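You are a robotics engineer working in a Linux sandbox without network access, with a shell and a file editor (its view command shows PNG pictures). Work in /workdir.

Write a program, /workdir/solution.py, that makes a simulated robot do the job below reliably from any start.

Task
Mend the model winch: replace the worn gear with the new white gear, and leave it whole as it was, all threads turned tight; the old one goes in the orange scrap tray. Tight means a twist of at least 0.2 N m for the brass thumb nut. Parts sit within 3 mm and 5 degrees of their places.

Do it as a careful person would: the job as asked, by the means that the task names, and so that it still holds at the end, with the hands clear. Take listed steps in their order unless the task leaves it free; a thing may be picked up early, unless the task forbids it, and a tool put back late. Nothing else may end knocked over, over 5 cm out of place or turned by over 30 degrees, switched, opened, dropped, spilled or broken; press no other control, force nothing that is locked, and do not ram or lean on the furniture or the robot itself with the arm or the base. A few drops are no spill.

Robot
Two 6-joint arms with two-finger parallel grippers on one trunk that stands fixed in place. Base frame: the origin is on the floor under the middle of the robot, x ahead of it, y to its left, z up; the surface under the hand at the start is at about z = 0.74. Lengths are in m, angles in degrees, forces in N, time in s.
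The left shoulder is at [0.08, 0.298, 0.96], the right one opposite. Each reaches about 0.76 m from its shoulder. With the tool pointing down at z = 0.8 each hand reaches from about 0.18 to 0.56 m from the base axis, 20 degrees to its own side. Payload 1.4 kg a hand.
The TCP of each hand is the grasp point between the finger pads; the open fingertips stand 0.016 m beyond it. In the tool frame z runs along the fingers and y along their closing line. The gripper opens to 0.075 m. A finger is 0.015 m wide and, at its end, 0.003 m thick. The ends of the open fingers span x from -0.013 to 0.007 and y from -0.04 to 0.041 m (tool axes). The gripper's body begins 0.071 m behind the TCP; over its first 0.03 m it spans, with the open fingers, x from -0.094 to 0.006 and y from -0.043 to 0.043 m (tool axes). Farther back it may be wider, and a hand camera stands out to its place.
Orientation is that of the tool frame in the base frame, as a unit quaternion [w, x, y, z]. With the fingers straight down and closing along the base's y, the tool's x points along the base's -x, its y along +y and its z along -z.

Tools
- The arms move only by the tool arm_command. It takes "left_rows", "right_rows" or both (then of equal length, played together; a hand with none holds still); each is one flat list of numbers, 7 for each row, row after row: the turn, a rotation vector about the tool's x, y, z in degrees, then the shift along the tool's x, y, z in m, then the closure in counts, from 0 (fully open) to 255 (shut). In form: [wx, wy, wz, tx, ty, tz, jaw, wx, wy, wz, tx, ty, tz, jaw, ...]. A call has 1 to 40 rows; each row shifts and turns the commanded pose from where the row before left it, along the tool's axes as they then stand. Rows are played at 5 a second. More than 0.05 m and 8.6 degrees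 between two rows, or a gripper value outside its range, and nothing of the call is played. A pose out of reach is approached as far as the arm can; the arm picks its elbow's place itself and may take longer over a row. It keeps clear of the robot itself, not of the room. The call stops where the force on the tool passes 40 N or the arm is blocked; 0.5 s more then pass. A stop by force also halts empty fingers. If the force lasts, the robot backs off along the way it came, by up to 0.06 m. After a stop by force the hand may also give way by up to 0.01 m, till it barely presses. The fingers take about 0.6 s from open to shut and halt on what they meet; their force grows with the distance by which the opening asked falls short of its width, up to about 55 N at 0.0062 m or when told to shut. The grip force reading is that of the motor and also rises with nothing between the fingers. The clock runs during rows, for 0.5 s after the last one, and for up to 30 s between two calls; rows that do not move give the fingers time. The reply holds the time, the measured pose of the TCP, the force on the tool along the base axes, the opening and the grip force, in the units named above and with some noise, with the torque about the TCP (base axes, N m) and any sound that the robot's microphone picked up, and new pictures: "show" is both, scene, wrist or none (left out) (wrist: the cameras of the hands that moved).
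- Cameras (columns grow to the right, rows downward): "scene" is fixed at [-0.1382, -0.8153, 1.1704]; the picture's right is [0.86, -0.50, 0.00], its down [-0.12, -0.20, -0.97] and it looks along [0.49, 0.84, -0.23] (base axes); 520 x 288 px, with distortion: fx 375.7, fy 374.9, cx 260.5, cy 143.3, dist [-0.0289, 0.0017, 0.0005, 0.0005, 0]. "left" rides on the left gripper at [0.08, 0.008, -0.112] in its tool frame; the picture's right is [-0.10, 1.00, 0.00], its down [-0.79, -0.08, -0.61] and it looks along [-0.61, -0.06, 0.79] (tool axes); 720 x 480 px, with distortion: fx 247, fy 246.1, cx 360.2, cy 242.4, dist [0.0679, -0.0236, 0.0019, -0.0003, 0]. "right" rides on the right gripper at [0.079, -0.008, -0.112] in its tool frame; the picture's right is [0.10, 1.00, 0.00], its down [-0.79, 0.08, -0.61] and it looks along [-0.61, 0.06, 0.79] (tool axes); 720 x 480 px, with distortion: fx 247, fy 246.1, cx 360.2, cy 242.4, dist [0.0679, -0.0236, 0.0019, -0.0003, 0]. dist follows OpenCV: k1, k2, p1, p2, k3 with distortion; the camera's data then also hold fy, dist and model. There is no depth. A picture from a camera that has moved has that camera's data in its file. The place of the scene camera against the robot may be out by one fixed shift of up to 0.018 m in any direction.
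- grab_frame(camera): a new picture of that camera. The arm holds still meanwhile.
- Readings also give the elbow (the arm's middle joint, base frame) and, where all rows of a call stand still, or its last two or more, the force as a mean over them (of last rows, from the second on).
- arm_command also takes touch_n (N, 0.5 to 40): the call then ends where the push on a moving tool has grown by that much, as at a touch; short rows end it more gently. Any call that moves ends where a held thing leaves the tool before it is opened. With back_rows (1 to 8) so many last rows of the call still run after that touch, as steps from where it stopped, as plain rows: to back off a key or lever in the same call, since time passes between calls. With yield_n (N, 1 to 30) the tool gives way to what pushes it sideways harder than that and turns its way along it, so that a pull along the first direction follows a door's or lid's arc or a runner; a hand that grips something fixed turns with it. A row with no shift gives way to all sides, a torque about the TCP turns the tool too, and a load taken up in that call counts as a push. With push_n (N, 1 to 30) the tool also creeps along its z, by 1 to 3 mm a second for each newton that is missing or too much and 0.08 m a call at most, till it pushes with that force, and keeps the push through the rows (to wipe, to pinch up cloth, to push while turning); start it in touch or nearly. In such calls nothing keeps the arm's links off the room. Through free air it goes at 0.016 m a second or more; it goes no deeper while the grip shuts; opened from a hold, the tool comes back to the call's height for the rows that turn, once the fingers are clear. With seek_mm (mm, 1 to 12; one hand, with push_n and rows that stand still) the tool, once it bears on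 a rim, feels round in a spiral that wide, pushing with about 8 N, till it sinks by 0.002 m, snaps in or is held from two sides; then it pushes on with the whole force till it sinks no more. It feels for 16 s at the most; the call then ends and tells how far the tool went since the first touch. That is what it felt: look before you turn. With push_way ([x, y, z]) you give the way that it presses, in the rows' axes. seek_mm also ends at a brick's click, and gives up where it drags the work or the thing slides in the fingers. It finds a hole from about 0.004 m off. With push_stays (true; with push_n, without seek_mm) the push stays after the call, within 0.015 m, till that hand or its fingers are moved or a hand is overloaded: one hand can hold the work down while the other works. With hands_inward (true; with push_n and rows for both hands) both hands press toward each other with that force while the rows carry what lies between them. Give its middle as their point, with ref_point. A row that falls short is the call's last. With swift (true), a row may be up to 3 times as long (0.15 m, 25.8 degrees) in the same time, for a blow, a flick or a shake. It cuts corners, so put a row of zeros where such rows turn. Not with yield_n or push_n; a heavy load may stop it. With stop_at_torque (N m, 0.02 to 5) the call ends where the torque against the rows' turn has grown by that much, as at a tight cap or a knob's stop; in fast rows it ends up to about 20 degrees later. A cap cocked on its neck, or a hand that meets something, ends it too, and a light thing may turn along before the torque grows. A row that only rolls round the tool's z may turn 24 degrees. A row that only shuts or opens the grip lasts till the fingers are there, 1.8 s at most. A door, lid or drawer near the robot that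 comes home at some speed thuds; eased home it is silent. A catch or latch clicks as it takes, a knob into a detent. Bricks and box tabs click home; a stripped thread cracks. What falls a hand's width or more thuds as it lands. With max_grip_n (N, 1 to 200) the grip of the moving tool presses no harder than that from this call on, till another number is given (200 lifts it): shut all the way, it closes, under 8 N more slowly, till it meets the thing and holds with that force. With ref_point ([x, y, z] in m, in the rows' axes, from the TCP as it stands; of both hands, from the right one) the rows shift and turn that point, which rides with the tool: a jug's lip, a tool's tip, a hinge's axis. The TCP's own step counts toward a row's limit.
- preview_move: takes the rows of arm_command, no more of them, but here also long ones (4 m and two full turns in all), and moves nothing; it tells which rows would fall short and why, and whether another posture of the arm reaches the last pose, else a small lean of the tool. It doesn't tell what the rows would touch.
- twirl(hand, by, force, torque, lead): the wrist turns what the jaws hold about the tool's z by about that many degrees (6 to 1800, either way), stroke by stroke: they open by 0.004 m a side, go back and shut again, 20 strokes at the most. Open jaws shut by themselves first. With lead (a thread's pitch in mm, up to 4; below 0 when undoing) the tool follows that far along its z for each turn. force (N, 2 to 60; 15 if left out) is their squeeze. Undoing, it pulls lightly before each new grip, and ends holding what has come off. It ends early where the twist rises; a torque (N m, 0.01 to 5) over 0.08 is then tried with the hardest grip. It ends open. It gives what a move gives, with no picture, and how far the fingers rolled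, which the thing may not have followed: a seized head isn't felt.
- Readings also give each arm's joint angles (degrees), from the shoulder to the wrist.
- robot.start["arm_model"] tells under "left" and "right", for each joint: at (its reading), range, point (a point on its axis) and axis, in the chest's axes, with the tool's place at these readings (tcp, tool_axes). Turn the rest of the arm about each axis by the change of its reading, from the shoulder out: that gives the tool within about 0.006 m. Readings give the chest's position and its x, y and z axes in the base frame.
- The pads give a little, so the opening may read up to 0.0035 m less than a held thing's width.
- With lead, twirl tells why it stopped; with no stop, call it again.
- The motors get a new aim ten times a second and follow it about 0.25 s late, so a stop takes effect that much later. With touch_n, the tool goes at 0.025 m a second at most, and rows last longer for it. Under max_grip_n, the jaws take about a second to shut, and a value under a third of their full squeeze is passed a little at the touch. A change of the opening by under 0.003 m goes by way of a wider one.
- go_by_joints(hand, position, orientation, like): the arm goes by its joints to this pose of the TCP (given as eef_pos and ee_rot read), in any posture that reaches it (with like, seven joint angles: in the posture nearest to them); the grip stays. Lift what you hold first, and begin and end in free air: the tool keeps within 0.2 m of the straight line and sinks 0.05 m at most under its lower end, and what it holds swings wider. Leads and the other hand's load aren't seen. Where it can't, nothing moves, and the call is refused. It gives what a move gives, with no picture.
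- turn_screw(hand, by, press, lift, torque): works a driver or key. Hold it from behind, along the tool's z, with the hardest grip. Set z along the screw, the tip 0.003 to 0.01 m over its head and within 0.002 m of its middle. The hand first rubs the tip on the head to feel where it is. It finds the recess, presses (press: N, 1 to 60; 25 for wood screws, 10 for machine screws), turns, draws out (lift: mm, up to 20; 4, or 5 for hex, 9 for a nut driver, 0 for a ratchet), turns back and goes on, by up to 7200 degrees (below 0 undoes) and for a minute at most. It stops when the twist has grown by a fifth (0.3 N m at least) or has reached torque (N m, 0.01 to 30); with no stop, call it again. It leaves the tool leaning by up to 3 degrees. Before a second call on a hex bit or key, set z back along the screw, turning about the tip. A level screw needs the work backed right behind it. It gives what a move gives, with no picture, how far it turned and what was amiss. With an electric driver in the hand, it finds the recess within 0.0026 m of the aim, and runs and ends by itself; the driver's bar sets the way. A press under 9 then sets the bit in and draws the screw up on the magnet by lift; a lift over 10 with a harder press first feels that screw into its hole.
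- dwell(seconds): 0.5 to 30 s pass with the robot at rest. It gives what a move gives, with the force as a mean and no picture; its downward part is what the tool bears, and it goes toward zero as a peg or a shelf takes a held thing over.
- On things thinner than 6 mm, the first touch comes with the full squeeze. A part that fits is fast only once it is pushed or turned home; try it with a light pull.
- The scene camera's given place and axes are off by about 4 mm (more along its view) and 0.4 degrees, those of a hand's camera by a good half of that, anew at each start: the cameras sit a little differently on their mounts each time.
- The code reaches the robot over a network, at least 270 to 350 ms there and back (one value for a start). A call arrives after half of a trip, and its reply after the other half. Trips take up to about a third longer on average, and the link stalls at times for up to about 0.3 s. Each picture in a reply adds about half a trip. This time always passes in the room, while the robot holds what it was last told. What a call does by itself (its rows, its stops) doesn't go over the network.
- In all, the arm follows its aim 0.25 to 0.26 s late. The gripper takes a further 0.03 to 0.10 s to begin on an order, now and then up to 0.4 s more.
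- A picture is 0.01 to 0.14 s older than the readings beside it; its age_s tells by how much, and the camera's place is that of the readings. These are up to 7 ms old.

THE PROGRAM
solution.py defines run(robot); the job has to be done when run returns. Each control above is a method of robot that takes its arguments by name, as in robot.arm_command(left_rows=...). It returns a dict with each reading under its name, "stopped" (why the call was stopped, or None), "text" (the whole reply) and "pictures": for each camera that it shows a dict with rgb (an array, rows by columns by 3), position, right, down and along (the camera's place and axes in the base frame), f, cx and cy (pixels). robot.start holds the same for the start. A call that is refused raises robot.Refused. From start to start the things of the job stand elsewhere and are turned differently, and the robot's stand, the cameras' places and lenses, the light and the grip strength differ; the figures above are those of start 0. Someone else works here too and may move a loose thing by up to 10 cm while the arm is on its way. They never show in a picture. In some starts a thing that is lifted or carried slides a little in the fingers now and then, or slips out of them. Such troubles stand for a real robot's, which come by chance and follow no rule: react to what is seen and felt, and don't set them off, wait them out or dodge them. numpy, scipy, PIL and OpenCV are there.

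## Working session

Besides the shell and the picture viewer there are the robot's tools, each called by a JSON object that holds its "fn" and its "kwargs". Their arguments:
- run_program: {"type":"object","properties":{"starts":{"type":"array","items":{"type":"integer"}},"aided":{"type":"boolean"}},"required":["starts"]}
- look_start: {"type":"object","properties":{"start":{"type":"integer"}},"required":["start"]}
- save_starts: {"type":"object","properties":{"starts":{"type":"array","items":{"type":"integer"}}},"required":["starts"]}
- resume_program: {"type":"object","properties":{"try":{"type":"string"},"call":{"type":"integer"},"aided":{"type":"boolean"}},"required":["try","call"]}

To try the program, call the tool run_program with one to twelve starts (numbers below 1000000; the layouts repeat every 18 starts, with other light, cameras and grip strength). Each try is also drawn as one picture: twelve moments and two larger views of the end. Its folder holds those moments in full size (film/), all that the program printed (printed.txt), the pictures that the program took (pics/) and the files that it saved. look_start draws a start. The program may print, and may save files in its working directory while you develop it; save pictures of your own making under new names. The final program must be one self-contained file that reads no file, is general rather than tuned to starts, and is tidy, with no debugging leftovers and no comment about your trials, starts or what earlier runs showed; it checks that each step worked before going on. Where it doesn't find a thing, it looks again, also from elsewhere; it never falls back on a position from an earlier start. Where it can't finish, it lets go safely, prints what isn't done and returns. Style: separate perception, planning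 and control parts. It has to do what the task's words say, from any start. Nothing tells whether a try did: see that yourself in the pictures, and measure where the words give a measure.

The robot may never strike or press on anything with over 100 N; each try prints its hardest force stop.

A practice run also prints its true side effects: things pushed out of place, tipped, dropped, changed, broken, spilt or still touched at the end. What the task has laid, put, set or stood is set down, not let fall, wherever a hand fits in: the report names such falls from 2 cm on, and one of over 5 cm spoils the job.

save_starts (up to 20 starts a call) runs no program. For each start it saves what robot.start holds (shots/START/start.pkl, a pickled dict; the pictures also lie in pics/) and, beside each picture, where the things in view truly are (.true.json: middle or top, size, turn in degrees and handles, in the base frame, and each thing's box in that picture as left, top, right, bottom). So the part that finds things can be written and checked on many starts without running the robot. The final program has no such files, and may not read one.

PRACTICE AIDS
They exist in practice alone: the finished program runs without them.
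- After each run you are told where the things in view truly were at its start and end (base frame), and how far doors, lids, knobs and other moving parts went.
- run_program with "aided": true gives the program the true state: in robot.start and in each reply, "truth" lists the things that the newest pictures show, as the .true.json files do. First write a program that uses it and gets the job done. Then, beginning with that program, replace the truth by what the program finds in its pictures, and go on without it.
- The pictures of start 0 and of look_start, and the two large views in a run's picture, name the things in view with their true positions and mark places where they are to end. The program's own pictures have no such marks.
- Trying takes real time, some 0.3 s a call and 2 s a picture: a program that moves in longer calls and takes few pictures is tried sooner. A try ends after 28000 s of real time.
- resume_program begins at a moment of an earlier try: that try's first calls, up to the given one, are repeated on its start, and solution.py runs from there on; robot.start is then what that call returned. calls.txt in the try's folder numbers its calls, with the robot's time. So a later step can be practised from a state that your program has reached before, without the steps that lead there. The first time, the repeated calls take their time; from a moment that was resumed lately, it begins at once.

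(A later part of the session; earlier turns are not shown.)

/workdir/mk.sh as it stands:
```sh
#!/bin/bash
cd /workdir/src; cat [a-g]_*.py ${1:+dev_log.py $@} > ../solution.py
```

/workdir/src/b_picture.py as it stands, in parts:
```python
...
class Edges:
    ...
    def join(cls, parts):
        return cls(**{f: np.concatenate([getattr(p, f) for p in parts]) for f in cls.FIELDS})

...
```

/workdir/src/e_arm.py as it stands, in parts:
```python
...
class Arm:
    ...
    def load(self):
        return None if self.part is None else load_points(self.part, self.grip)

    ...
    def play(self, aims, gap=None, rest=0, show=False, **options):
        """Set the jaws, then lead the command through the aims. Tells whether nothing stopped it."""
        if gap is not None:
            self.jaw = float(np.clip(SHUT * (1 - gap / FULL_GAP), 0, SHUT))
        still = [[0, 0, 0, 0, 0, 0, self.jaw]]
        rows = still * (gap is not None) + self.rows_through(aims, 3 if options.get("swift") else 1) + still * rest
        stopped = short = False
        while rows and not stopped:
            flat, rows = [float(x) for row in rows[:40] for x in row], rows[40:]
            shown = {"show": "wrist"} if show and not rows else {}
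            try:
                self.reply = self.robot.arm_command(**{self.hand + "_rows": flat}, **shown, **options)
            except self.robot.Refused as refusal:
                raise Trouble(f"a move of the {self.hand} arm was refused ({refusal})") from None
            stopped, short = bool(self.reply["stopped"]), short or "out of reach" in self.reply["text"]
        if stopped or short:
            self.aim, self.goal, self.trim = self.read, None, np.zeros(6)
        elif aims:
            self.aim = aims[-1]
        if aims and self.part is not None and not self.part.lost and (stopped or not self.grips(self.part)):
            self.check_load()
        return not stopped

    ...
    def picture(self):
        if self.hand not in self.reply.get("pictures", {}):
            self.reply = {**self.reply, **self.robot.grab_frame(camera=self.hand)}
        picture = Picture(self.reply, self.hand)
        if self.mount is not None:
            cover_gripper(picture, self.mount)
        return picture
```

View /workdir/v/a.png

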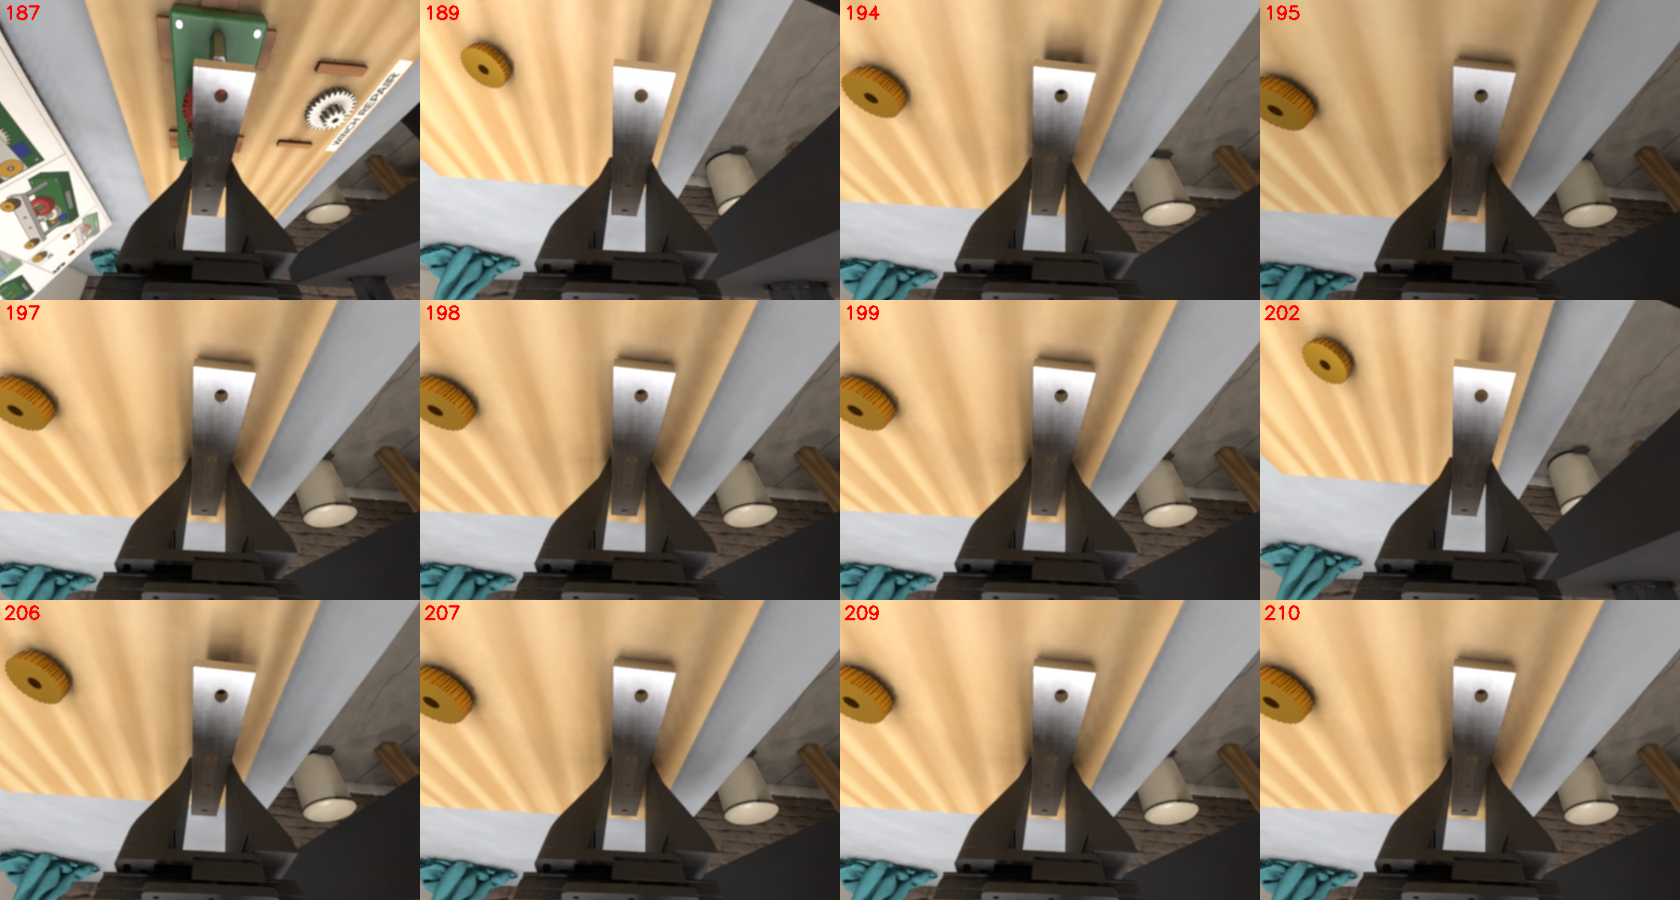

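{"fn": "run_program", "kwargs": {"starts": [3006,4106,5225,6309,7211,8112,9014,10804,12607,14417,16213,18001]}}

```text
start 3006: the program ran to its end; ended at 1107 s after 548 calls; force stops 0; side effects: none; picture: runs/037_start3006/film.png
truly, at the start (base frame, m): white gear middle [0.557, 0.08, 0.765], turned 84.0 degrees; winch drum middle [0.48, 0.119, 0.798], turned -90.0 degrees; bearing bar middle [0.48, 0.135, 0.823], turned -90.0 degrees; brass thumb nut middle [0.48, 0.197, 0.834], turned -90.0 degrees; brass thumb nut middle [0.48, 0.073, 0.834], turned -90.0 degrees; worn gear middle [0.48, 0.152, 0.789], turned -90.0 degrees; orange scrap tray top [0.435, -0.034, 0.757], turned -39.0 degrees; orange scrap tray middle [0.435, -0.034, 0.763], turned -39.0 degrees; winch repair board middle [0.44, 0.135, 0.75], turned -90.0 degrees; winch housing middle [0.48, 0.135, 0.796], turned -90.0 degrees; folded club t-shirt middle [0.44, -0.263, 0.771], turned -89.0 degrees; folded club t-shirt middle [0.448, -0.258, 0.75], turned -91.0 degrees; winch leaflet middle [0.744, 0.353, 0.873], turned -89.0 degrees
truly, at the end (base frame, m): white gear middle [0.48, 0.152, 0.789], turned 14.0 degrees; winch drum middle [0.48, 0.119, 0.798], turned -89.0 degrees; bearing bar middle [0.48, 0.136, 0.823], turned -90.0 degrees; brass thumb nut middle [0.48, 0.198, 0.834], turned -150.0 degrees; brass thumb nut middle [0.48, 0.074, 0.834], turned 117.0 degrees; worn gear middle [0.437, -0.034, 0.769], turned -39.0 degrees; orange scrap tray top [0.435, -0.034, 0.757], turned -39.0 degrees; folded club t-shirt middle [0.44, -0.263, 0.771], turned -89.0 degrees; folded club t-shirt middle [0.448, -0.258, 0.75], turned -91.0 degrees; winch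 repair board middle [0.44, 0.135, 0.75], turned -90.0 degrees
The first thumb nut is down and tight, at a twist of 0.49 N m.
The second thumb nut is down and tight, at a twist of 0.46 N m.
Done: the winch is whole, with the white gear in it, and the worn gear lies in the tray.

start 4106: the program ran to its end; ended at 1254 s after 623 calls; force stops 0; side effects: none; picture: runs/037_start4106/film.png
truly, at the start (base frame, m): white gear middle [0.376, 0.019, 0.765], turned 59.0 degrees; winch drum middle [0.48, 0.119, 0.798], turned -90.0 degrees; bearing bar middle [0.48, 0.135, 0.823], turned -90.0 degrees; brass thumb nut middle [0.48, 0.197, 0.834], turned -90.0 degrees; brass thumb nut middle [0.48, 0.073, 0.834], turned -90.0 degrees; worn gear middle [0.48, 0.152, 0.789], turned -90.0 degrees; orange scrap tray top [0.476, -0.033, 0.757], turned -6.0 degrees; orange scrap tray middle [0.476, -0.033, 0.763], turned -6.0 degrees; winch repair board middle [0.44, 0.135, 0.75], turned -90.0 degrees; winch housing middle [0.48, 0.135, 0.796], turned -90.0 degrees; folded club t-shirt middle [0.44, -0.263, 0.771], turned -89.0 degrees; folded club t-shirt middle [0.448, -0.258, 0.75], turned -91.0 degrees
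truly, at the end (base frame, m): white gear middle [0.48, 0.152, 0.789], turned 12.0 degrees; winch drum middle [0.48, 0.119, 0.798], turned -89.0 degrees; bearing bar middle [0.48, 0.135, 0.823], turned -90.0 degrees; brass thumb nut middle [0.48, 0.198, 0.834], turned -35.0 degrees; brass thumb nut middle [0.48, 0.074, 0.834], turned -35.0 degrees; worn gear middle [0.479, -0.035, 0.769], turned -69.0 degrees; orange scrap tray top [0.476, -0.033, 0.757], turned -6.0 degrees; folded club t-shirt middle [0.44, -0.263, 0.771], turned -89.0 degrees; folded club t-shirt middle [0.448, -0.258, 0.75], turned -91.0 degrees; winch repair board middle [0.44, 0.135, 0.75], turned -90.0 degrees; winch housing middle [0.48, 0.136, 0.796], turned -90.0 degrees
The first thumb nut is down and tight, at a twist of 0.43 N m.
The second thumb nut is down and tight, at a twist of 0.42 N m.
Done: the winch is whole, with the white gear in it, and the worn gear lies in the tray.

start 5225: the program ran to its end; ended at 1047 s after 517 calls; force stops 0; side effects: none; picture: runs/037_start5225/film.png
truly, at the start (base frame, m): white gear middle [0.297, 0.036, 0.765], turned 145.0 degrees; winch drum middle [0.43, 0.018, 0.798], turned -90.0 degrees; bearing bar middle [0.43, 0.035, 0.823], turned -90.0 degrees; brass thumb nut middle [0.43, 0.097, 0.834], turned -90.0 degrees; brass thumb nut middle [0.43, -0.027, 0.834], turned -90.0 degrees; worn gear middle [0.43, 0.051, 0.789], turned -90.0 degrees; orange scrap tray top [0.421, -0.15, 0.757], turned 140.0 degrees; orange scrap tray middle [0.421, -0.15, 0.763], turned 140.0 degrees; winch housing middle [0.43, 0.035, 0.796], turned -90.0 degrees; winch repair board middle [0.39, 0.035, 0.75], turned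 -90.0 degrees; folded club t-shirt middle [0.39, -0.363, 0.771], turned -89.0 degrees; folded club t-shirt middle [0.398, -0.358, 0.75], turned -91.0 degrees; winch leaflet middle [0.695, 0.184, 0.873], turned -83.0 degrees; teal club t-shirt middle [0.704, -0.157, 0.775], its own corners (two of the hem, then the upper outer ends) [[0.73, -0.2, 0.741], [0.693, -0.16, 0.741], [0.729, -0.047, 0.741], [0.738, -0.127, 0.741]], the middle of its top edge [0.723, -0.133, 0.806], 16% lying open
truly, at the end (base frame, m): white gear middle [0.43, 0.051, 0.789], turned 105.0 degrees; winch drum middle [0.43, 0.018, 0.798], turned -91.0 degrees; bearing bar middle [0.43, 0.035, 0.823], turned -90.0 degrees; brass thumb nut middle [0.43, 0.097, 0.834], turned -54.0 degrees; brass thumb nut middle [0.43, -0.027, 0.834], turned -47.0 degrees; worn gear middle [0.423, -0.151, 0.769], turned -160.0 degrees; orange scrap tray top [0.421, -0.15, 0.757], turned 140.0 degrees; folded club t-shirt middle [0.39, -0.363, 0.771], turned -89.0 degrees; folded club t-shirt middle [0.398, -0.358, 0.75], turned -91.0 degrees; orange scrap tray middle [0.421, -0.15, 0.763], turned 140.0 degrees
The first thumb nut is down and tight, at a twist of 0.45 N m.
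The second thumb nut is down and tight, at a twist of 0.45 N m.
Done: the winch is whole, with the white gear in it, and the worn gear lies in the tray.

start 6309: the program ran to its end; ended at 1052 s after 526 calls; force stops 0; side effects: none; picture: runs/037_start6309/film.png
truly, at the start (base frame, m): white gear middle [0.358, 0.054, 0.765], turned -19.0 degrees; winch drum middle [0.48, 0.118, 0.798], turned -90.0 degrees; bearing bar middle [0.48, 0.135, 0.823], turned -90.0 degrees; brass thumb nut middle [0.48, 0.197, 0.834], turned -90.0 degrees; brass thumb nut middle [0.48, 0.073, 0.834], turned -90.0 degrees; worn gear middle [0.48, 0.151, 0.789], turned -90.0 degrees; orange scrap tray top [0.528, -0.01, 0.757], turned -179.0 degrees; winch repair board middle [0.44, 0.135, 0.75], turned -90.0 degrees; winch housing middle [0.48, 0.135, 0.796], turned -90.0 degrees; folded club t-shirt middle [0.44, -0.263, 0.771], turned -89.0 degrees; folded club t-shirt middle [0.448, -0.258, 0.75], turned -91.0 degrees; orange scrap tray middle [0.528, -0.01, 0.763], turned -179.0 degrees
truly, at the end (base frame, m): white gear middle [0.48, 0.152, 0.789], turned -76.0 degrees; winch drum middle [0.48, 0.119, 0.798], turned -101.0 degrees; bearing bar middle [0.48, 0.135, 0.823], turned -90.0 degrees; brass thumb nut middle [0.48, 0.197, 0.834], turned -38.0 degrees; brass thumb nut middle [0.48, 0.073, 0.834], turned -150.0 degrees; worn gear middle [0.519, -0.012, 0.769], turned -50.0 degrees; orange scrap tray top [0.528, -0.01, 0.757], turned -179.0 degrees; folded club t-shirt middle [0.44, -0.263, 0.771], turned -89.0 degrees; folded club t-shirt middle [0.448, -0.258, 0.75], turned -91.0 degrees; winch repair board middle [0.44,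 0.135, 0.75], turned -90.0 degrees; winch housing middle [0.48, 0.135, 0.796], turned -90.0 degrees
The first thumb nut is down and tight, at a twist of 0.39 N m.
The second thumb nut is down and tight, at a twist of 0.43 N m.
Done: the winch is whole, with the white gear in it, and the worn gear lies in the tray.

start 7211: the program ran to its end; ended at 1065 s after 563 calls; force stops 0; side effects: none; picture: runs/037_start7211/film.png
truly, at the start (base frame, m): white gear middle [0.28, 0.086, 0.765], turned 68.0 degrees; winch drum middle [0.38, 0.068, 0.798], turned -90.0 degrees; bearing bar middle [0.38, 0.085, 0.823], turned -90.0 degrees; brass thumb nut middle [0.38, 0.147, 0.834], turned -90.0 degrees; brass thumb nut middle [0.38, 0.023, 0.834], turned -90.0 degrees; worn gear middle [0.38, 0.101, 0.789], turned -90.0 degrees; orange scrap tray top [0.357, -0.048, 0.757], turned -177.0 degrees; orange scrap tray middle [0.357, -0.048, 0.763], turned -177.0 degrees; winch housing middle [0.38, 0.085, 0.796], turned -90.0 degrees; winch repair board middle [0.34, 0.085, 0.75], turned -90.0 degrees; folded club t-shirt middle [0.34, -0.313, 0.771], turned -89.0 degrees; folded club t-shirt middle [0.348, -0.308, 0.75], turned -91.0 degrees; winch leaflet middle [0.669, 0.269, 0.873], turned -78.0 degrees; teal club t-shirt middle [0.654, -0.107, 0.775], its own corners (two of the hem, then the upper outer ends) [[0.68, -0.15, 0.741], [0.643, -0.11, 0.741], [0.679, 0.003, 0.741], [0.688, -0.077, 0.741]], the middle of its top edge [0.673, -0.083, 0.806], 16% lying open
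truly, at the end (base frame, m): white gear middle [0.38, 0.101, 0.789], turned 22.0 degrees; winch drum middle [0.38, 0.068, 0.798], turned -87.0 degrees; bearing bar middle [0.38, 0.085, 0.823], turned -91.0 degrees; brass thumb nut middle [0.38, 0.147, 0.834], turned -49.0 degrees; brass thumb nut middle [0.38, 0.023, 0.834], turned -155.0 degrees; worn gear middle [0.359, -0.05, 0.769], turned -55.0 degrees; orange scrap tray top [0.357, -0.048, 0.757], turned -177.0 degrees; folded club t-shirt middle [0.34, -0.313, 0.771], turned -89.0 degrees; folded club t-shirt middle [0.348, -0.308, 0.75], turned -91.0 degrees; winch repair board middle [0.34, 0.085, 0.75], turned -90.0 degrees; winch housing middle [0.38, 0.085, 0.796], turned -90.0 degrees
The first thumb nut is down and tight, at a twist of 0.53 N m.
The second thumb nut is down and tight, at a twist of 0.49 N m.
Done: the winch is whole, with the white gear in it, and the worn gear lies in the tray.

start 8112: the program ran to its end; ended at 1111 s after 586 calls; force stops 0; side effects: none; picture: runs/037_start8112/film.png
truly, at the start (base frame, m): white gear middle [0.229, 0.05, 0.765], turned -9.0 degrees; winch drum middle [0.38, 0.119, 0.798], turned -90.0 degrees; bearing bar middle [0.38, 0.135, 0.823], turned -90.0 degrees; brass thumb nut middle [0.38, 0.197, 0.834], turned -90.0 degrees; brass thumb nut middle [0.38, 0.073, 0.834], turned -90.0 degrees; worn gear middle [0.38, 0.152, 0.789], turned -90.0 degrees; orange scrap tray top [0.396, -0.046, 0.757], turned 69.0 degrees; winch housing middle [0.38, 0.135, 0.796], turned -90.0 degrees; winch repair board middle [0.34, 0.135, 0.75], turned -90.0 degrees; orange scrap tray middle [0.396, -0.046, 0.763], turned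 69.0 degrees; folded club t-shirt middle [0.34, -0.263, 0.771], turned -89.0 degrees; folded club t-shirt middle [0.348, -0.258, 0.75], turned -91.0 degrees; winch leaflet middle [0.64, 0.307, 0.873], turned -89.0 degrees; teal club t-shirt middle [0.654, -0.056, 0.775], its own corners (two of the hem, then the upper outer ends) [[0.68, -0.099, 0.741], [0.643, -0.06, 0.741], [0.679, 0.054, 0.741], [0.688, -0.027, 0.741]], the middle of its top edge [0.673, -0.033, 0.806], 16% lying open
truly, at the end (base frame, m): white gear middle [0.38, 0.152, 0.789], turned -72.0 degrees; winch drum middle [0.38, 0.119, 0.798], turned -84.0 degrees; bearing bar middle [0.38, 0.136, 0.823], turned -91.0 degrees; brass thumb nut middle [0.38, 0.197, 0.834], turned -90.0 degrees; brass thumb nut middle [0.38, 0.073, 0.834], turned -98.0 degrees; worn gear middle [0.397, -0.048, 0.769], turned -41.0 degrees; orange scrap tray top [0.396, -0.046, 0.757], turned 69.0 degrees; folded club t-shirt middle [0.34, -0.263, 0.771], turned -89.0 degrees; folded club t-shirt middle [0.348, -0.258, 0.75], turned -91.0 degrees; winch repair board middle [0.34, 0.135, 0.75], turned -90.0 degrees; winch housing middle [0.38, 0.135, 0.796], turned -90.0 degrees
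Once more, as the bearing bar slipped in the fingers.
The first thumb nut is down and tight, at a twist of 0.46 N m.
The second thumb nut is down and tight, at a twist of 0.45 N m.
Done: the winch is whole, with the white gear in it, and the worn gear lies in the tray.

start 9014: the program ran to its end; ended at 1265 s after 647 calls; force stops 0; side effects: none; picture: runs/037_start9014/film.png
truly, at the start (base frame, m): white gear middle [0.502, 0.269, 0.765], turned -173.0 degrees; winch drum middle [0.48, 0.119, 0.798], turned -90.0 degrees; bearing bar middle [0.48, 0.135, 0.823], turned -90.0 degrees; brass thumb nut middle [0.48, 0.197, 0.834], turned -90.0 degrees; brass thumb nut middle [0.48, 0.073, 0.834], turned -90.0 degrees; worn gear middle [0.48, 0.152, 0.789], turned -90.0 degrees; orange scrap tray top [0.452, -0.025, 0.757], turned 121.0 degrees; winch repair board middle [0.44, 0.135, 0.75], turned -90.0 degrees; winch housing middle [0.48, 0.135, 0.796], turned -90.0 degrees; orange scrap tray middle [0.452, -0.025, 0.763], turned 121.0 degrees; folded club t-shirt middle [0.44, -0.263, 0.771], turned -89.0 degrees; folded club t-shirt middle [0.448, -0.258, 0.75], turned -91.0 degrees
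truly, at the end (base frame, m): white gear middle [0.48, 0.151, 0.789], turned 94.0 degrees; winch drum middle [0.48, 0.118, 0.798], turned -88.0 degrees; bearing bar middle [0.48, 0.135, 0.823], turned -91.0 degrees; brass thumb nut middle [0.48, 0.197, 0.834], turned -168.0 degrees; brass thumb nut middle [0.48, 0.073, 0.834], turned -146.0 degrees; worn gear middle [0.452, -0.028, 0.769], turned -40.0 degrees; orange scrap tray top [0.452, -0.025, 0.757], turned 121.0 degrees; folded club t-shirt middle [0.44, -0.263, 0.771], turned -89.0 degrees; folded club t-shirt middle [0.448, -0.258, 0.75], turned -91.0 degrees; winch repair board middle [0.44, 0.135, 0.75], turned -90.0 degrees
The first thumb nut is down and tight, at a twist of 0.45 N m.
Once more, as the second thumb nut slipped in the fingers.
The second thumb nut is down and tight, at a twist of 0.37 N m.
Done: the winch is whole, with the white gear in it, and the worn gear lies in the tray.

start 10804: the program ran to its end; ended at 1426 s after 728 calls; force stops 0; side effects: none; picture: runs/037_start10804/film.png
truly, at the start (base frame, m): white gear middle [0.443, 0.06, 0.765], turned -81.0 degrees; winch drum middle [0.53, 0.118, 0.798], turned -90.0 degrees; bearing bar middle [0.53, 0.135, 0.823], turned -90.0 degrees; brass thumb nut middle [0.53, 0.197, 0.834], turned -90.0 degrees; brass thumb nut middle [0.53, 0.073, 0.834], turned -90.0 degrees; worn gear middle [0.53, 0.151, 0.789], turned -90.0 degrees; orange scrap tray top [0.545, -0.065, 0.757], turned -90.0 degrees; winch repair board middle [0.49, 0.135, 0.75], turned -90.0 degrees; winch housing middle [0.53, 0.135, 0.796], turned -90.0 degrees; orange scrap tray middle [0.545, -0.065, 0.763], turned -90.0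 degrees; folded club t-shirt middle [0.49, -0.263, 0.771], turned -89.0 degrees; folded club t-shirt middle [0.498, -0.258, 0.75], turned -91.0 degrees
truly, at the end (base frame, m): white gear middle [0.53, 0.151, 0.789], turned -114.0 degrees; winch drum middle [0.53, 0.118, 0.798], turned -85.0 degrees; bearing bar middle [0.53, 0.134, 0.823], turned -90.0 degrees; brass thumb nut middle [0.531, 0.197, 0.834], turned -161.0 degrees; brass thumb nut middle [0.53, 0.073, 0.834], turned -131.0 degrees; worn gear middle [0.543, -0.067, 0.769], turned -111.0 degrees; orange scrap tray top [0.545, -0.065, 0.757], turned -90.0 degrees; folded club t-shirt middle [0.49, -0.263, 0.771], turned -89.0 degrees; folded club t-shirt middle [0.498, -0.258, 0.75], turned -91.0 degrees
The first thumb nut is down and tight, at a twist of 0.39 N m.
The second thumb nut is down and tight, at a twist of 0.42 N m.
Done: the winch is whole, with the white gear in it, and the worn gear lies in the tray.

start 12607: the program ran to its end; ended at 1236 s after 616 calls; force stops 0; side effects: none; picture: runs/037_start12607/film.png
truly, at the start (base frame, m): white gear middle [0.428, 0.189, 0.765], turned 44.0 degrees; winch drum middle [0.53, 0.168, 0.798], turned -90.0 degrees; bearing bar middle [0.53, 0.185, 0.823], turned -90.0 degrees; brass thumb nut middle [0.53, 0.247, 0.834], turned -90.0 degrees; brass thumb nut middle [0.53, 0.123, 0.834], turned -90.0 degrees; worn gear middle [0.53, 0.201, 0.789], turned -90.0 degrees; orange scrap tray top [0.441, 0.003, 0.757], turned -153.0 degrees; orange scrap tray middle [0.441, 0.003, 0.763], turned -153.0 degrees; winch repair board middle [0.49, 0.185, 0.75], turned -90.0 degrees; winch housing middle [0.53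, 0.185, 0.796], turned -90.0 degrees; folded club t-shirt middle [0.49, -0.213, 0.771], turned -89.0 degrees; folded club t-shirt middle [0.498, -0.208, 0.75], turned -91.0 degrees
truly, at the end (base frame, m): white gear middle [0.53, 0.201, 0.789], turned 149.0 degrees; winch drum middle [0.53, 0.168, 0.798], turned -102.0 degrees; bearing bar middle [0.53, 0.185, 0.823], turned -91.0 degrees; brass thumb nut middle [0.53, 0.247, 0.834], turned -95.0 degrees; brass thumb nut middle [0.53, 0.123, 0.834], turned -132.0 degrees; worn gear middle [0.441, 0.003, 0.769], turned -43.0 degrees; orange scrap tray top [0.441, 0.003, 0.757], turned -153.0 degrees; folded club t-shirt middle [0.49, -0.213, 0.771], turned -89.0 degrees; folded club t-shirt middle [0.498, -0.208, 0.75], turned -91.0 degrees; winch repair board middle [0.49, 0.185, 0.75], turned -90.0 degrees
The first thumb nut is down and tight, at a twist of 0.42 N m.
The second thumb nut is down and tight, at a twist of 0.47 N m.
Done: the winch is whole, with the white gear in it, and the worn gear lies in the tray.

start 14417: the program ran to its end; ended at 1304 s after 634 calls; force stops 0; side effects: none; picture: runs/037_start14417/film.png
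truly, at the start (base frame, m): white gear middle [0.345, -0.242, 0.765], turned -97.0 degrees; winch drum middle [0.48, -0.032, 0.798], turned -90.0 degrees; bearing bar middle [0.48, -0.015, 0.823], turned -90.0 degrees; brass thumb nut middle [0.48, 0.047, 0.834], turned -90.0 degrees; brass thumb nut middle [0.48, -0.077, 0.834], turned -90.0 degrees; worn gear middle [0.48, 0.001, 0.789], turned -90.0 degrees; orange scrap tray top [0.495, -0.215, 0.757], turned -90.0 degrees; winch repair board middle [0.44, -0.015, 0.75], turned -90.0 degrees; winch housing middle [0.48, -0.015, 0.796], turned -90.0 degrees; orange scrap tray middle [0.495, -0.215, 0.763], turned -90.0 degrees; folded club t-shirt middle [0.44, -0.413, 0.771], turned -89.0 degrees; folded club t-shirt middle [0.448, -0.408, 0.75], turned -91.0 degrees
truly, at the end (base frame, m): white gear middle [0.48, 0.001, 0.789], turned -114.0 degrees; winch drum middle [0.48, -0.032, 0.798], turned -90.0 degrees; bearing bar middle [0.48, -0.015, 0.823], turned -91.0 degrees; brass thumb nut middle [0.48, 0.047, 0.834], turned -107.0 degrees; brass thumb nut middle [0.48, -0.077, 0.834], turned -145.0 degrees; worn gear middle [0.498, -0.215, 0.769], turned -148.0 degrees; orange scrap tray top [0.495, -0.215, 0.757], turned -90.0 degrees; folded club t-shirt middle [0.44, -0.413, 0.771], turned -89.0 degrees; folded club t-shirt middle [0.448, -0.408, 0.75], turned -91.0 degrees; orange scrap tray middle [0.495, -0.215, 0.763], turned -90.0 degrees
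The first thumb nut is down and tight, at a twist of 0.47 N m.
The second thumb nut is down and tight, at a twist of 0.36 N m.
Done: the winch is whole, with the white gear in it, and the worn gear lies in the tray.

start 16213: the program ran to its end; ended at 408 s after 189 calls; force stops 0; side effects: none; picture: runs/037_start16213/film.png
truly, at the start (base frame, m): white gear middle [0.302, -0.021, 0.765], turned -62.0 degrees; winch drum middle [0.43, -0.031, 0.798], turned -90.0 degrees; bearing bar middle [0.43, -0.015, 0.823], turned -90.0 degrees; brass thumb nut middle [0.43, 0.047, 0.834], turned -90.0 degrees; brass thumb nut middle [0.43, -0.077, 0.834], turned -90.0 degrees; worn gear middle [0.43, 0.002, 0.789], turned -90.0 degrees; orange scrap tray top [0.288, -0.178, 0.757], turned 66.0 degrees; orange scrap tray middle [0.288, -0.178, 0.763], turned 66.0 degrees; winch housing middle [0.43, -0.015, 0.796], turned -90.0 degrees; winch repair board middle [0.39, -0.015, 0.75], turned -90.0 degrees; folded club t-shirt middle [0.39, -0.413, 0.771], turned -89.0 degrees; folded club t-shirt middle [0.398, -0.408, 0.75], turned -91.0 degrees; winch leaflet middle [0.726, 0.13, 0.873], turned -95.0 degrees; teal club t-shirt middle [0.704, -0.206, 0.775], its own corners (two of the hem, then the upper outer ends) [[0.73, -0.249, 0.741], [0.693, -0.21, 0.741], [0.729, -0.096, 0.741], [0.738, -0.177, 0.741]], the middle of its top edge [0.723, -0.183, 0.806], 16% lying open
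truly, at the end (base frame, m): white gear middle [0.302, -0.021, 0.765], turned -62.0 degrees; winch drum middle [0.429, -0.032, 0.798], turned -90.0 degrees; bearing bar middle [0.429, -0.015, 0.823], turned -90.0 degrees; brass thumb nut middle [0.396, 0.114, 0.76], turned 5.0 degrees; brass thumb nut middle [0.43, -0.077, 0.84], turned -28.0 degrees; worn gear middle [0.429, 0.001, 0.789], turned -90.0 degrees; orange scrap tray top [0.288, -0.178, 0.757], turned 66.0 degrees; folded club t-shirt middle [0.39, -0.413, 0.771], turned -89.0 degrees; folded club t-shirt middle [0.398, -0.408, 0.75], turned -91.0 degrees; orange scrap tray middle [0.288, -0.178, 0.763], turned 66.0 degrees
Once more, as the second thumb nut slipped in the fingers.
Once more, as the fingers slid off the second thumb nut.
Once more, as the fingers slid off the second thumb nut.
Once more, as the fingers slid off the second thumb nut.
Stopped, as the fingers slid off the second thumb nut. Not done: take off the second thumb nut; lift off the bearing bar; lift off the drum; put the worn gear in the tray; fit the white gear; fit the drum; fit the bearing bar; screw the first thumb nut tight; screw the second thumb nut tight; see that the worn gear is still in the tray

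start 18001: the program ran to its end; ended at 1214 s after 584 calls; force stops 0; side effects: none; picture: runs/037_start18001/film.png
truly, at the start (base frame, m): white gear middle [0.349, 0.123, 0.765], turned 104.0 degrees; winch drum middle [0.48, 0.119, 0.798], turned -90.0 degrees; bearing bar middle [0.48, 0.135, 0.823], turned -90.0 degrees; brass thumb nut middle [0.48, 0.197, 0.834], turned -90.0 degrees; brass thumb nut middle [0.48, 0.073, 0.834], turned -90.0 degrees; worn gear middle [0.48, 0.152, 0.789], turned -90.0 degrees; orange scrap tray top [0.47, -0.043, 0.757], turned -80.0 degrees; winch repair board middle [0.44, 0.135, 0.75], turned -90.0 degrees; winch housing middle [0.48, 0.135, 0.796], turned -90.0 degrees; orange scrap tray middle [0.47, -0.043, 0.763], turned -80.0 degrees; folded club t-shirt middle [0.44, -0.263, 0.771], turned -89.0 degrees; folded club t-shirt middle [0.448, -0.258, 0.75], turned -91.0 degrees
truly, at the end (base frame, m): white gear middle [0.48, 0.152, 0.789], turned 40.0 degrees; winch drum middle [0.48, 0.119, 0.798], turned -82.0 degrees; bearing bar middle [0.48, 0.136, 0.823], turned -91.0 degrees; brass thumb nut middle [0.48, 0.198, 0.834], turned -140.0 degrees; brass thumb nut middle [0.48, 0.074, 0.834], turned 130.0 degrees; worn gear middle [0.473, -0.042, 0.769], turned -58.0 degrees; orange scrap tray top [0.47, -0.043, 0.757], turned -80.0 degrees; folded club t-shirt middle [0.44, -0.263, 0.771], turned -89.0 degrees; folded club t-shirt middle [0.448, -0.258, 0.75], turned -91.0 degrees; winch repair board middle [0.44, 0.135, 0.75], turned -90.0 degrees
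Once more, as the place of the white gear is out of reach.
The first thumb nut is down and tight, at a twist of 0.40 N m.
The second thumb nut is down and tight, at a twist of 0.47 N m.
Done: the winch is whole, with the white gear in it, and the worn gear lies in the tray.
```

```bash
cd /workdir; sed -n 135,190p runs/037_start16213/calls.txt | sed 's/arm_command/a/;s/grab_frame/G/' | tr '\n' ';'; echo; python3 - <<'E'
import json,cv2,numpy as np,glob
fs=sorted(glob.glob('runs/037_start16213/pics/*.png'))[-24:]
ims=[]
for f in fs:
    d=json.load(open(f[:-3]+'json'));print(f[-13:-4],d['position'],d['along'])
    im=cv2.imread(f)[60:360,180:540].copy();cv2.putText(im,f[-13:-4],(5,25),0,.8,(0,0,255),2);ims.append(im)
cv2.imwrite('v/a.png',cv2.resize(np.vstack([np.hstack(ims[i:i+6]) for i in (0,6,12,18)]),None,fx=.8,fy=.8))
E
```

```text
135 306.3 s a;136 307.5 s a;137 310.6 s a;138 316.5 s a;139 317.7 s a;140 318.0 s G;141 319.5 s a;142 320.6 s a;143 320.9 s G;144 322.1 s a;145 323.2 s a;146 323.5 s G;147 324.8 s a;148 325.1 s G;149 329.0 s a;150 331.7 s a;151 332.9 s a;152 334.4 s a;153 336.2 s a;154 342.1 s a;155 343.4 s a;156 343.7 s G;157 345.2 s a;158 346.2 s a;159 346.5 s G;160 350.4 s a;161 353.3 s a;162 354.5 s a;163 356.0 s a;164 357.9 s a;165 363.9 s a;166 365.2 s a;167 366.4 s a;168 366.8 s G;169 368.3 s a;170 369.4 s a;171 369.7 s G;172 373.6 s a;173 375.7 s a;174 377.0 s a;175 378.4 s a;176 379.4 s a;177 381.5 s a;178 387.4 s a;179 388.7 s a;180 389.0 s G;181 390.5 s a;182 391.5 s a;183 391.8 s G;184 395.7 s a;185 398.4 s a;186 399.7 s a;187 401.0 s a;188 402.0 s a;189 407.4 s a;
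141_right [0.4149, 0.0048, 0.9628] [0.1082, -0.6039, -0.7897]
147_right [0.4154, 0.0044, 0.9637] [0.1125, -0.6, -0.7921]
153_right [0.4155, 0.0039, 0.9644] [0.1103, -0.6013, -0.7913]
160_right [0.4163, 0.0027, 0.9658] [0.112, -0.6019, -0.7907]
162_right [0.4198, -0.1549, 0.967] [0.0836, 0.6128, -0.7858]
163_right [0.4193, -0.1546, 0.9743] [0.0856, 0.611, -0.7869]
169_right [0.3652, -0.1267, 0.9862] [0.4996, 0.3698, -0.7834]
171_right [0.4153, 0.0021, 0.9774] [0.1072, -0.6041, -0.7897]
173_right [0.4155, 0.0024, 0.9778] [0.1084, -0.6036, -0.7899]
176_right [0.4159, 0.0025, 0.9647] [0.1154, -0.6032, -0.7892]
179_right [0.4151, 0.0037, 0.9639] [0.1148, -0.6026, -0.7897]
181_right [0.4146, 0.0045, 0.9638] [0.1152, -0.6024, -0.7899]
187_right [0.3647, -0.1203, 0.9838] [0.495, 0.3626, -0.7896]
188_right [0.4102, 0.0069, 0.9778] [0.1121, -0.6127, -0.7823]
190_right [0.4135, 0.0056, 0.977] [0.1157, -0.6079, -0.7855]
193_right [0.4145, 0.0031, 0.9661] [0.1189, -0.6001, -0.791]
199_right [0.3636, -0.1217, 0.9831] [0.4914, 0.3528, -0.7963]
200_right [0.4128, 0.0031, 0.9779] [0.1077, -0.605, -0.789]
204_right [0.4152, 0.0032, 0.9786] [0.1135, -0.6018, -0.7905]
207_right [0.4159, 0.0024, 0.9642] [0.1102, -0.6016, -0.7911]
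213_right [0.3631, -0.123, 0.9866] [0.4963, 0.3428, -0.7976]
214_right [0.4133, 0.0035, 0.9794] [0.0989, -0.6159, -0.7816]
217_right [0.4147, 0.004, 0.978] [0.1112, -0.6089, -0.7853]
220_right [0.4156, 0.0029, 0.9656] [0.11, -0.6083, -0.786]
```

View /workdir/v/a.png

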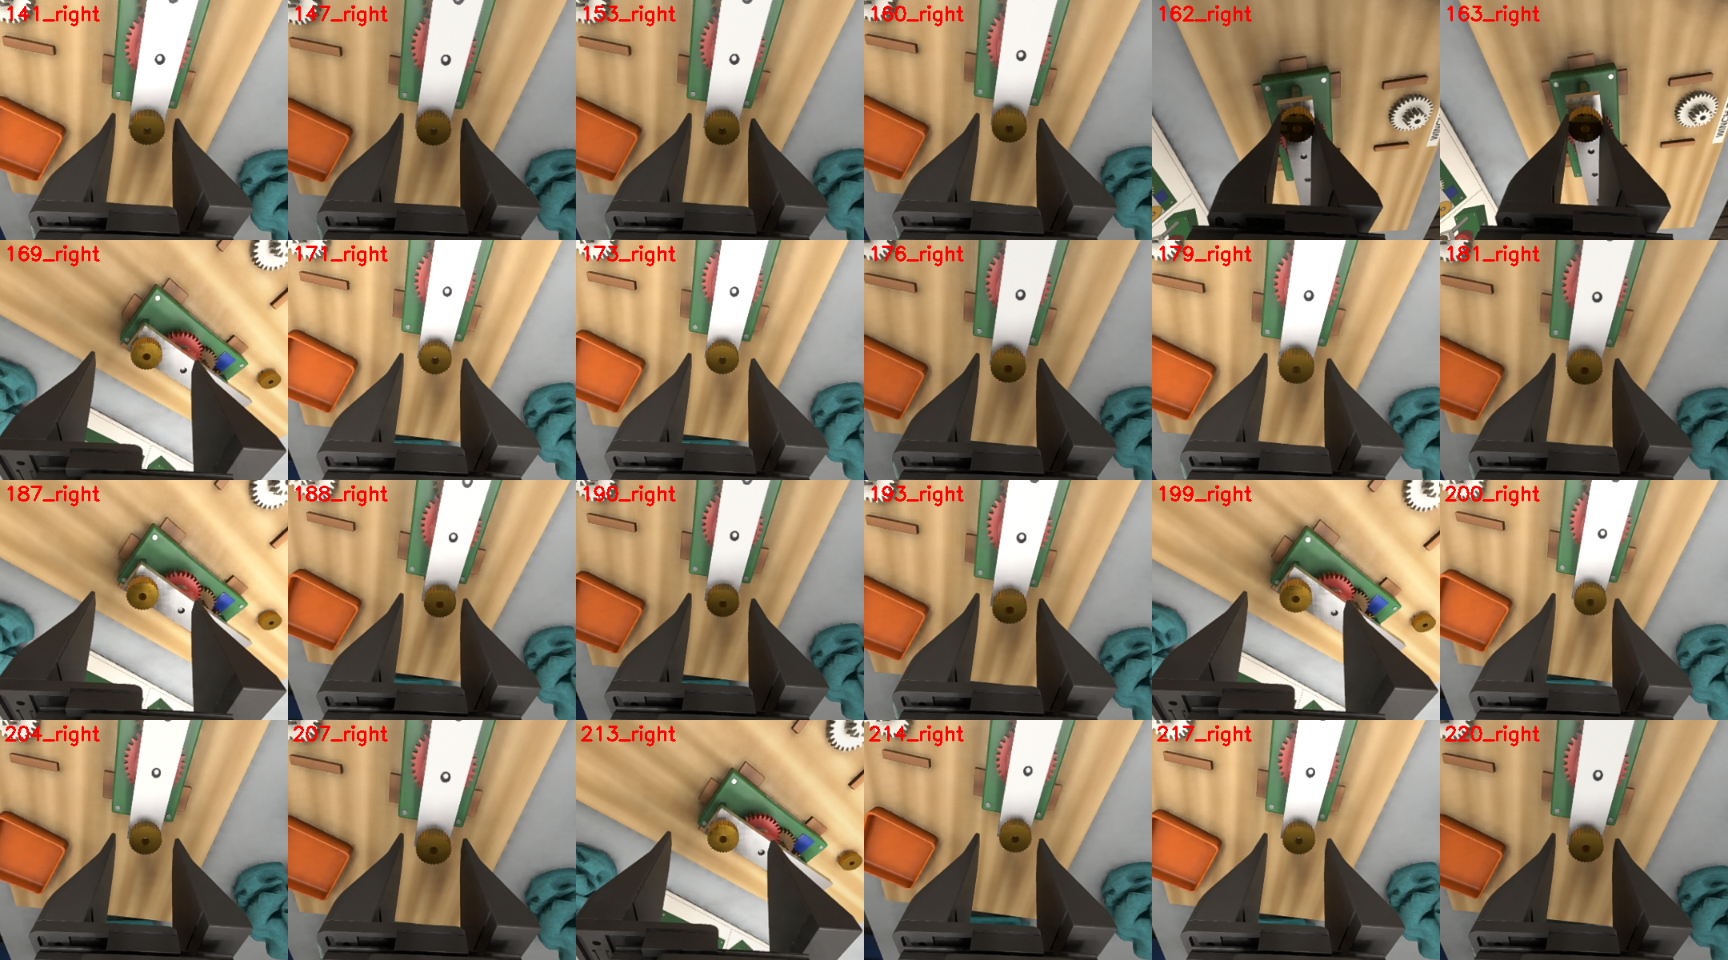

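```bash
cd /workdir; cat > solution.py <<'E'
def run(robot):
    s=robot.start
    print(s['stopped']);print('\n'.join(l for l in s['text'].split('\n') if not l.startswith(('left','chest')))[:1200])
    r=robot.grab_frame(camera='right')
    for t in r.get('truth') or []:
        if 'nut' in t['name']: print({k:v for k,v in t.items() if k!='box'})
E
```

```text
(no output)
```

{"fn": "resume_program", "kwargs": {"try": "037_start16213", "call": 150, "aided": true}}

```text
start 16213: the program ran to its end; ended at 332 s after 1 calls; force stops 0; side effects: wn nut1 is still touched; picture: runs/038_start16213/film.png
truly, at the start (base frame, m): white gear middle [0.302, -0.021, 0.765], turned -62.0 degrees; winch drum middle [0.43, -0.031, 0.798], turned -90.0 degrees; bearing bar middle [0.43, -0.015, 0.823], turned -90.0 degrees; brass thumb nut middle [0.43, 0.047, 0.834], turned -90.0 degrees; brass thumb nut middle [0.43, -0.077, 0.834], turned -90.0 degrees; worn gear middle [0.43, 0.002, 0.789], turned -90.0 degrees; orange scrap tray top [0.288, -0.178, 0.757], turned 66.0 degrees; orange scrap tray middle [0.288, -0.178, 0.763], turned 66.0 degrees; winch housing middle [0.43, -0.015, 0.796], turned -90.0 degrees; winch repair board middle [0.39, -0.015, 0.75], turned -90.0 degrees; folded club t-shirt middle [0.39, -0.413, 0.771], turned -89.0 degrees; folded club t-shirt middle [0.398, -0.408, 0.75], turned -91.0 degrees; winch leaflet middle [0.726, 0.13, 0.873], turned -95.0 degrees; teal club t-shirt middle [0.704, -0.206, 0.775], its own corners (two of the hem, then the upper outer ends) [[0.73, -0.249, 0.741], [0.693, -0.21, 0.741], [0.729, -0.096, 0.741], [0.738, -0.177, 0.741]], the middle of its top edge [0.723, -0.183, 0.806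], 16% lying open
truly, at the end (base frame, m): white gear middle [0.302, -0.021, 0.765], turned -62.0 degrees; winch drum middle [0.429, -0.032, 0.798], turned -90.0 degrees; bearing bar middle [0.429, -0.015, 0.823], turned -90.0 degrees; brass thumb nut middle [0.396, 0.114, 0.76], turned 5.0 degrees; brass thumb nut middle [0.43, -0.077, 0.84], turned -28.0 degrees; worn gear middle [0.429, 0.001, 0.789], turned -90.0 degrees; orange scrap tray top [0.288, -0.178, 0.757], turned 66.0 degrees; winch housing middle [0.43, -0.015, 0.796], turned -90.0 degrees; winch repair board middle [0.39, -0.015, 0.75], turned -90.0 degrees; orange scrap tray middle [0.288, -0.178, 0.763], turned 66.0 degrees; teal club t-shirt middle [0.704, -0.206, 0.775], its own corners (two of the hem, then the upper outer ends) [[0.73, -0.249, 0.741], [0.693, -0.21, 0.741], [0.729, -0.096, 0.741], [0.738, -0.177, 0.741]], the middle of its top edge [0.723, -0.183, 0.806], 16% lying open; winch leaflet middle [0.726, 0.13, 0.873], turned -95.0 degrees; folded club t-shirt middle [0.398, -0.408, 0.75], turned -91.0 degrees; folded club t-shirt middle [0.39, -0.413, 0.771], turned -89.0 degrees
stopped in row 6 (right hand): the held thing left the tool; the commanded pose is now the measured one
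time_s: 331.7
right_eef_pos: [0.4457, -0.0664, 0.8542]
right_ee_rot: [0.038, -0.27, 0.962, 0.013]
right_ft_force: [-1.3, -0.5, 0.1]
right_ft_torque: [-0.01, -0.04, 0.01]
right_finger_gap: 0.0
right_grip_force: 10.3
right_joint angles: [31.1, 51.0, 0.0, 59.4, 65.1, 89.7, -0.3]
right_elbow: [0.2546, -0.1838, 1.1253]
right joints allow a turn about the tool's z of: [120.0, -120.0]
stopped in row 6 (right hand): the held thing left the tool; the commanded pose is now the measured one
{'name': 'brass thumb nut', 'centre': [0.396, 0.114, 0.76], 'size': [0.026, 0.026, 0.014], 'yaw': 5.0, 'tilt': 0, 'foot_top_z': [0.753, 0.767]}
{'name': 'brass thumb nut', 'centre': [0.43, -0.077, 0.84], 'size': [0.026, 0.026, 0.014], 'yaw': -28.0, 'tilt': 0, 'foot_top_z': [0.833, 0.847]}
```

```bash
cd /workdir; ./mk.sh; cmp solution.py old/solution_036.py && echo restored; sed -n 118,137p runs/037_start16213/calls.txt | sed 's/arm_command/a/;s/grab_frame/G/' | tr '\n' ';'; ls runs/037_start16213/pics | grep right.png | tr '\n' ' '
```

```text
restored
118 274.3 s a;119 277.8 s a;120 278.8 s a;121 279.9 s a;122 280.2 s G;123 286.0 s a;124 289.4 s a;125 290.5 s a;126 291.5 s a;127 292.6 s a;128 292.9 s G;129 297.5 s a;130 298.7 s a;131 301.0 s a;132 302.2 s a;133 303.6 s a;134 305.1 s a;135 306.3 s a;136 307.5 s a;137 310.6 s a;000_right.png 008_right.png 105_right.png 108_right.png 112_right.png 118_right.png 123_right.png 126_right.png 131_right.png 137_right.png 141_right.png 147_right.png 153_right.png 160_right.png 162_right.png 163_right.png 169_right.png 171_right.png 173_right.png 176_right.png 179_right.png 181_right.png 187_right.png 188_right.png 190_right.png 193_right.png 199_right.png 200_right.png 204_right.png 207_right.png 213_right.png 214_right.png 217_right.png 220_right.png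 
```

{"fn": "save_starts", "kwargs": {"starts": [16213,18001]}}

```text
shots/16213: start.pkl, pics/000_scene.true.json, pics/000_right.true.json, pics/000_left.true.json
shots/18001: start.pkl, pics/000_scene.true.json, pics/000_right.true.json, pics/000_left.true.json
```

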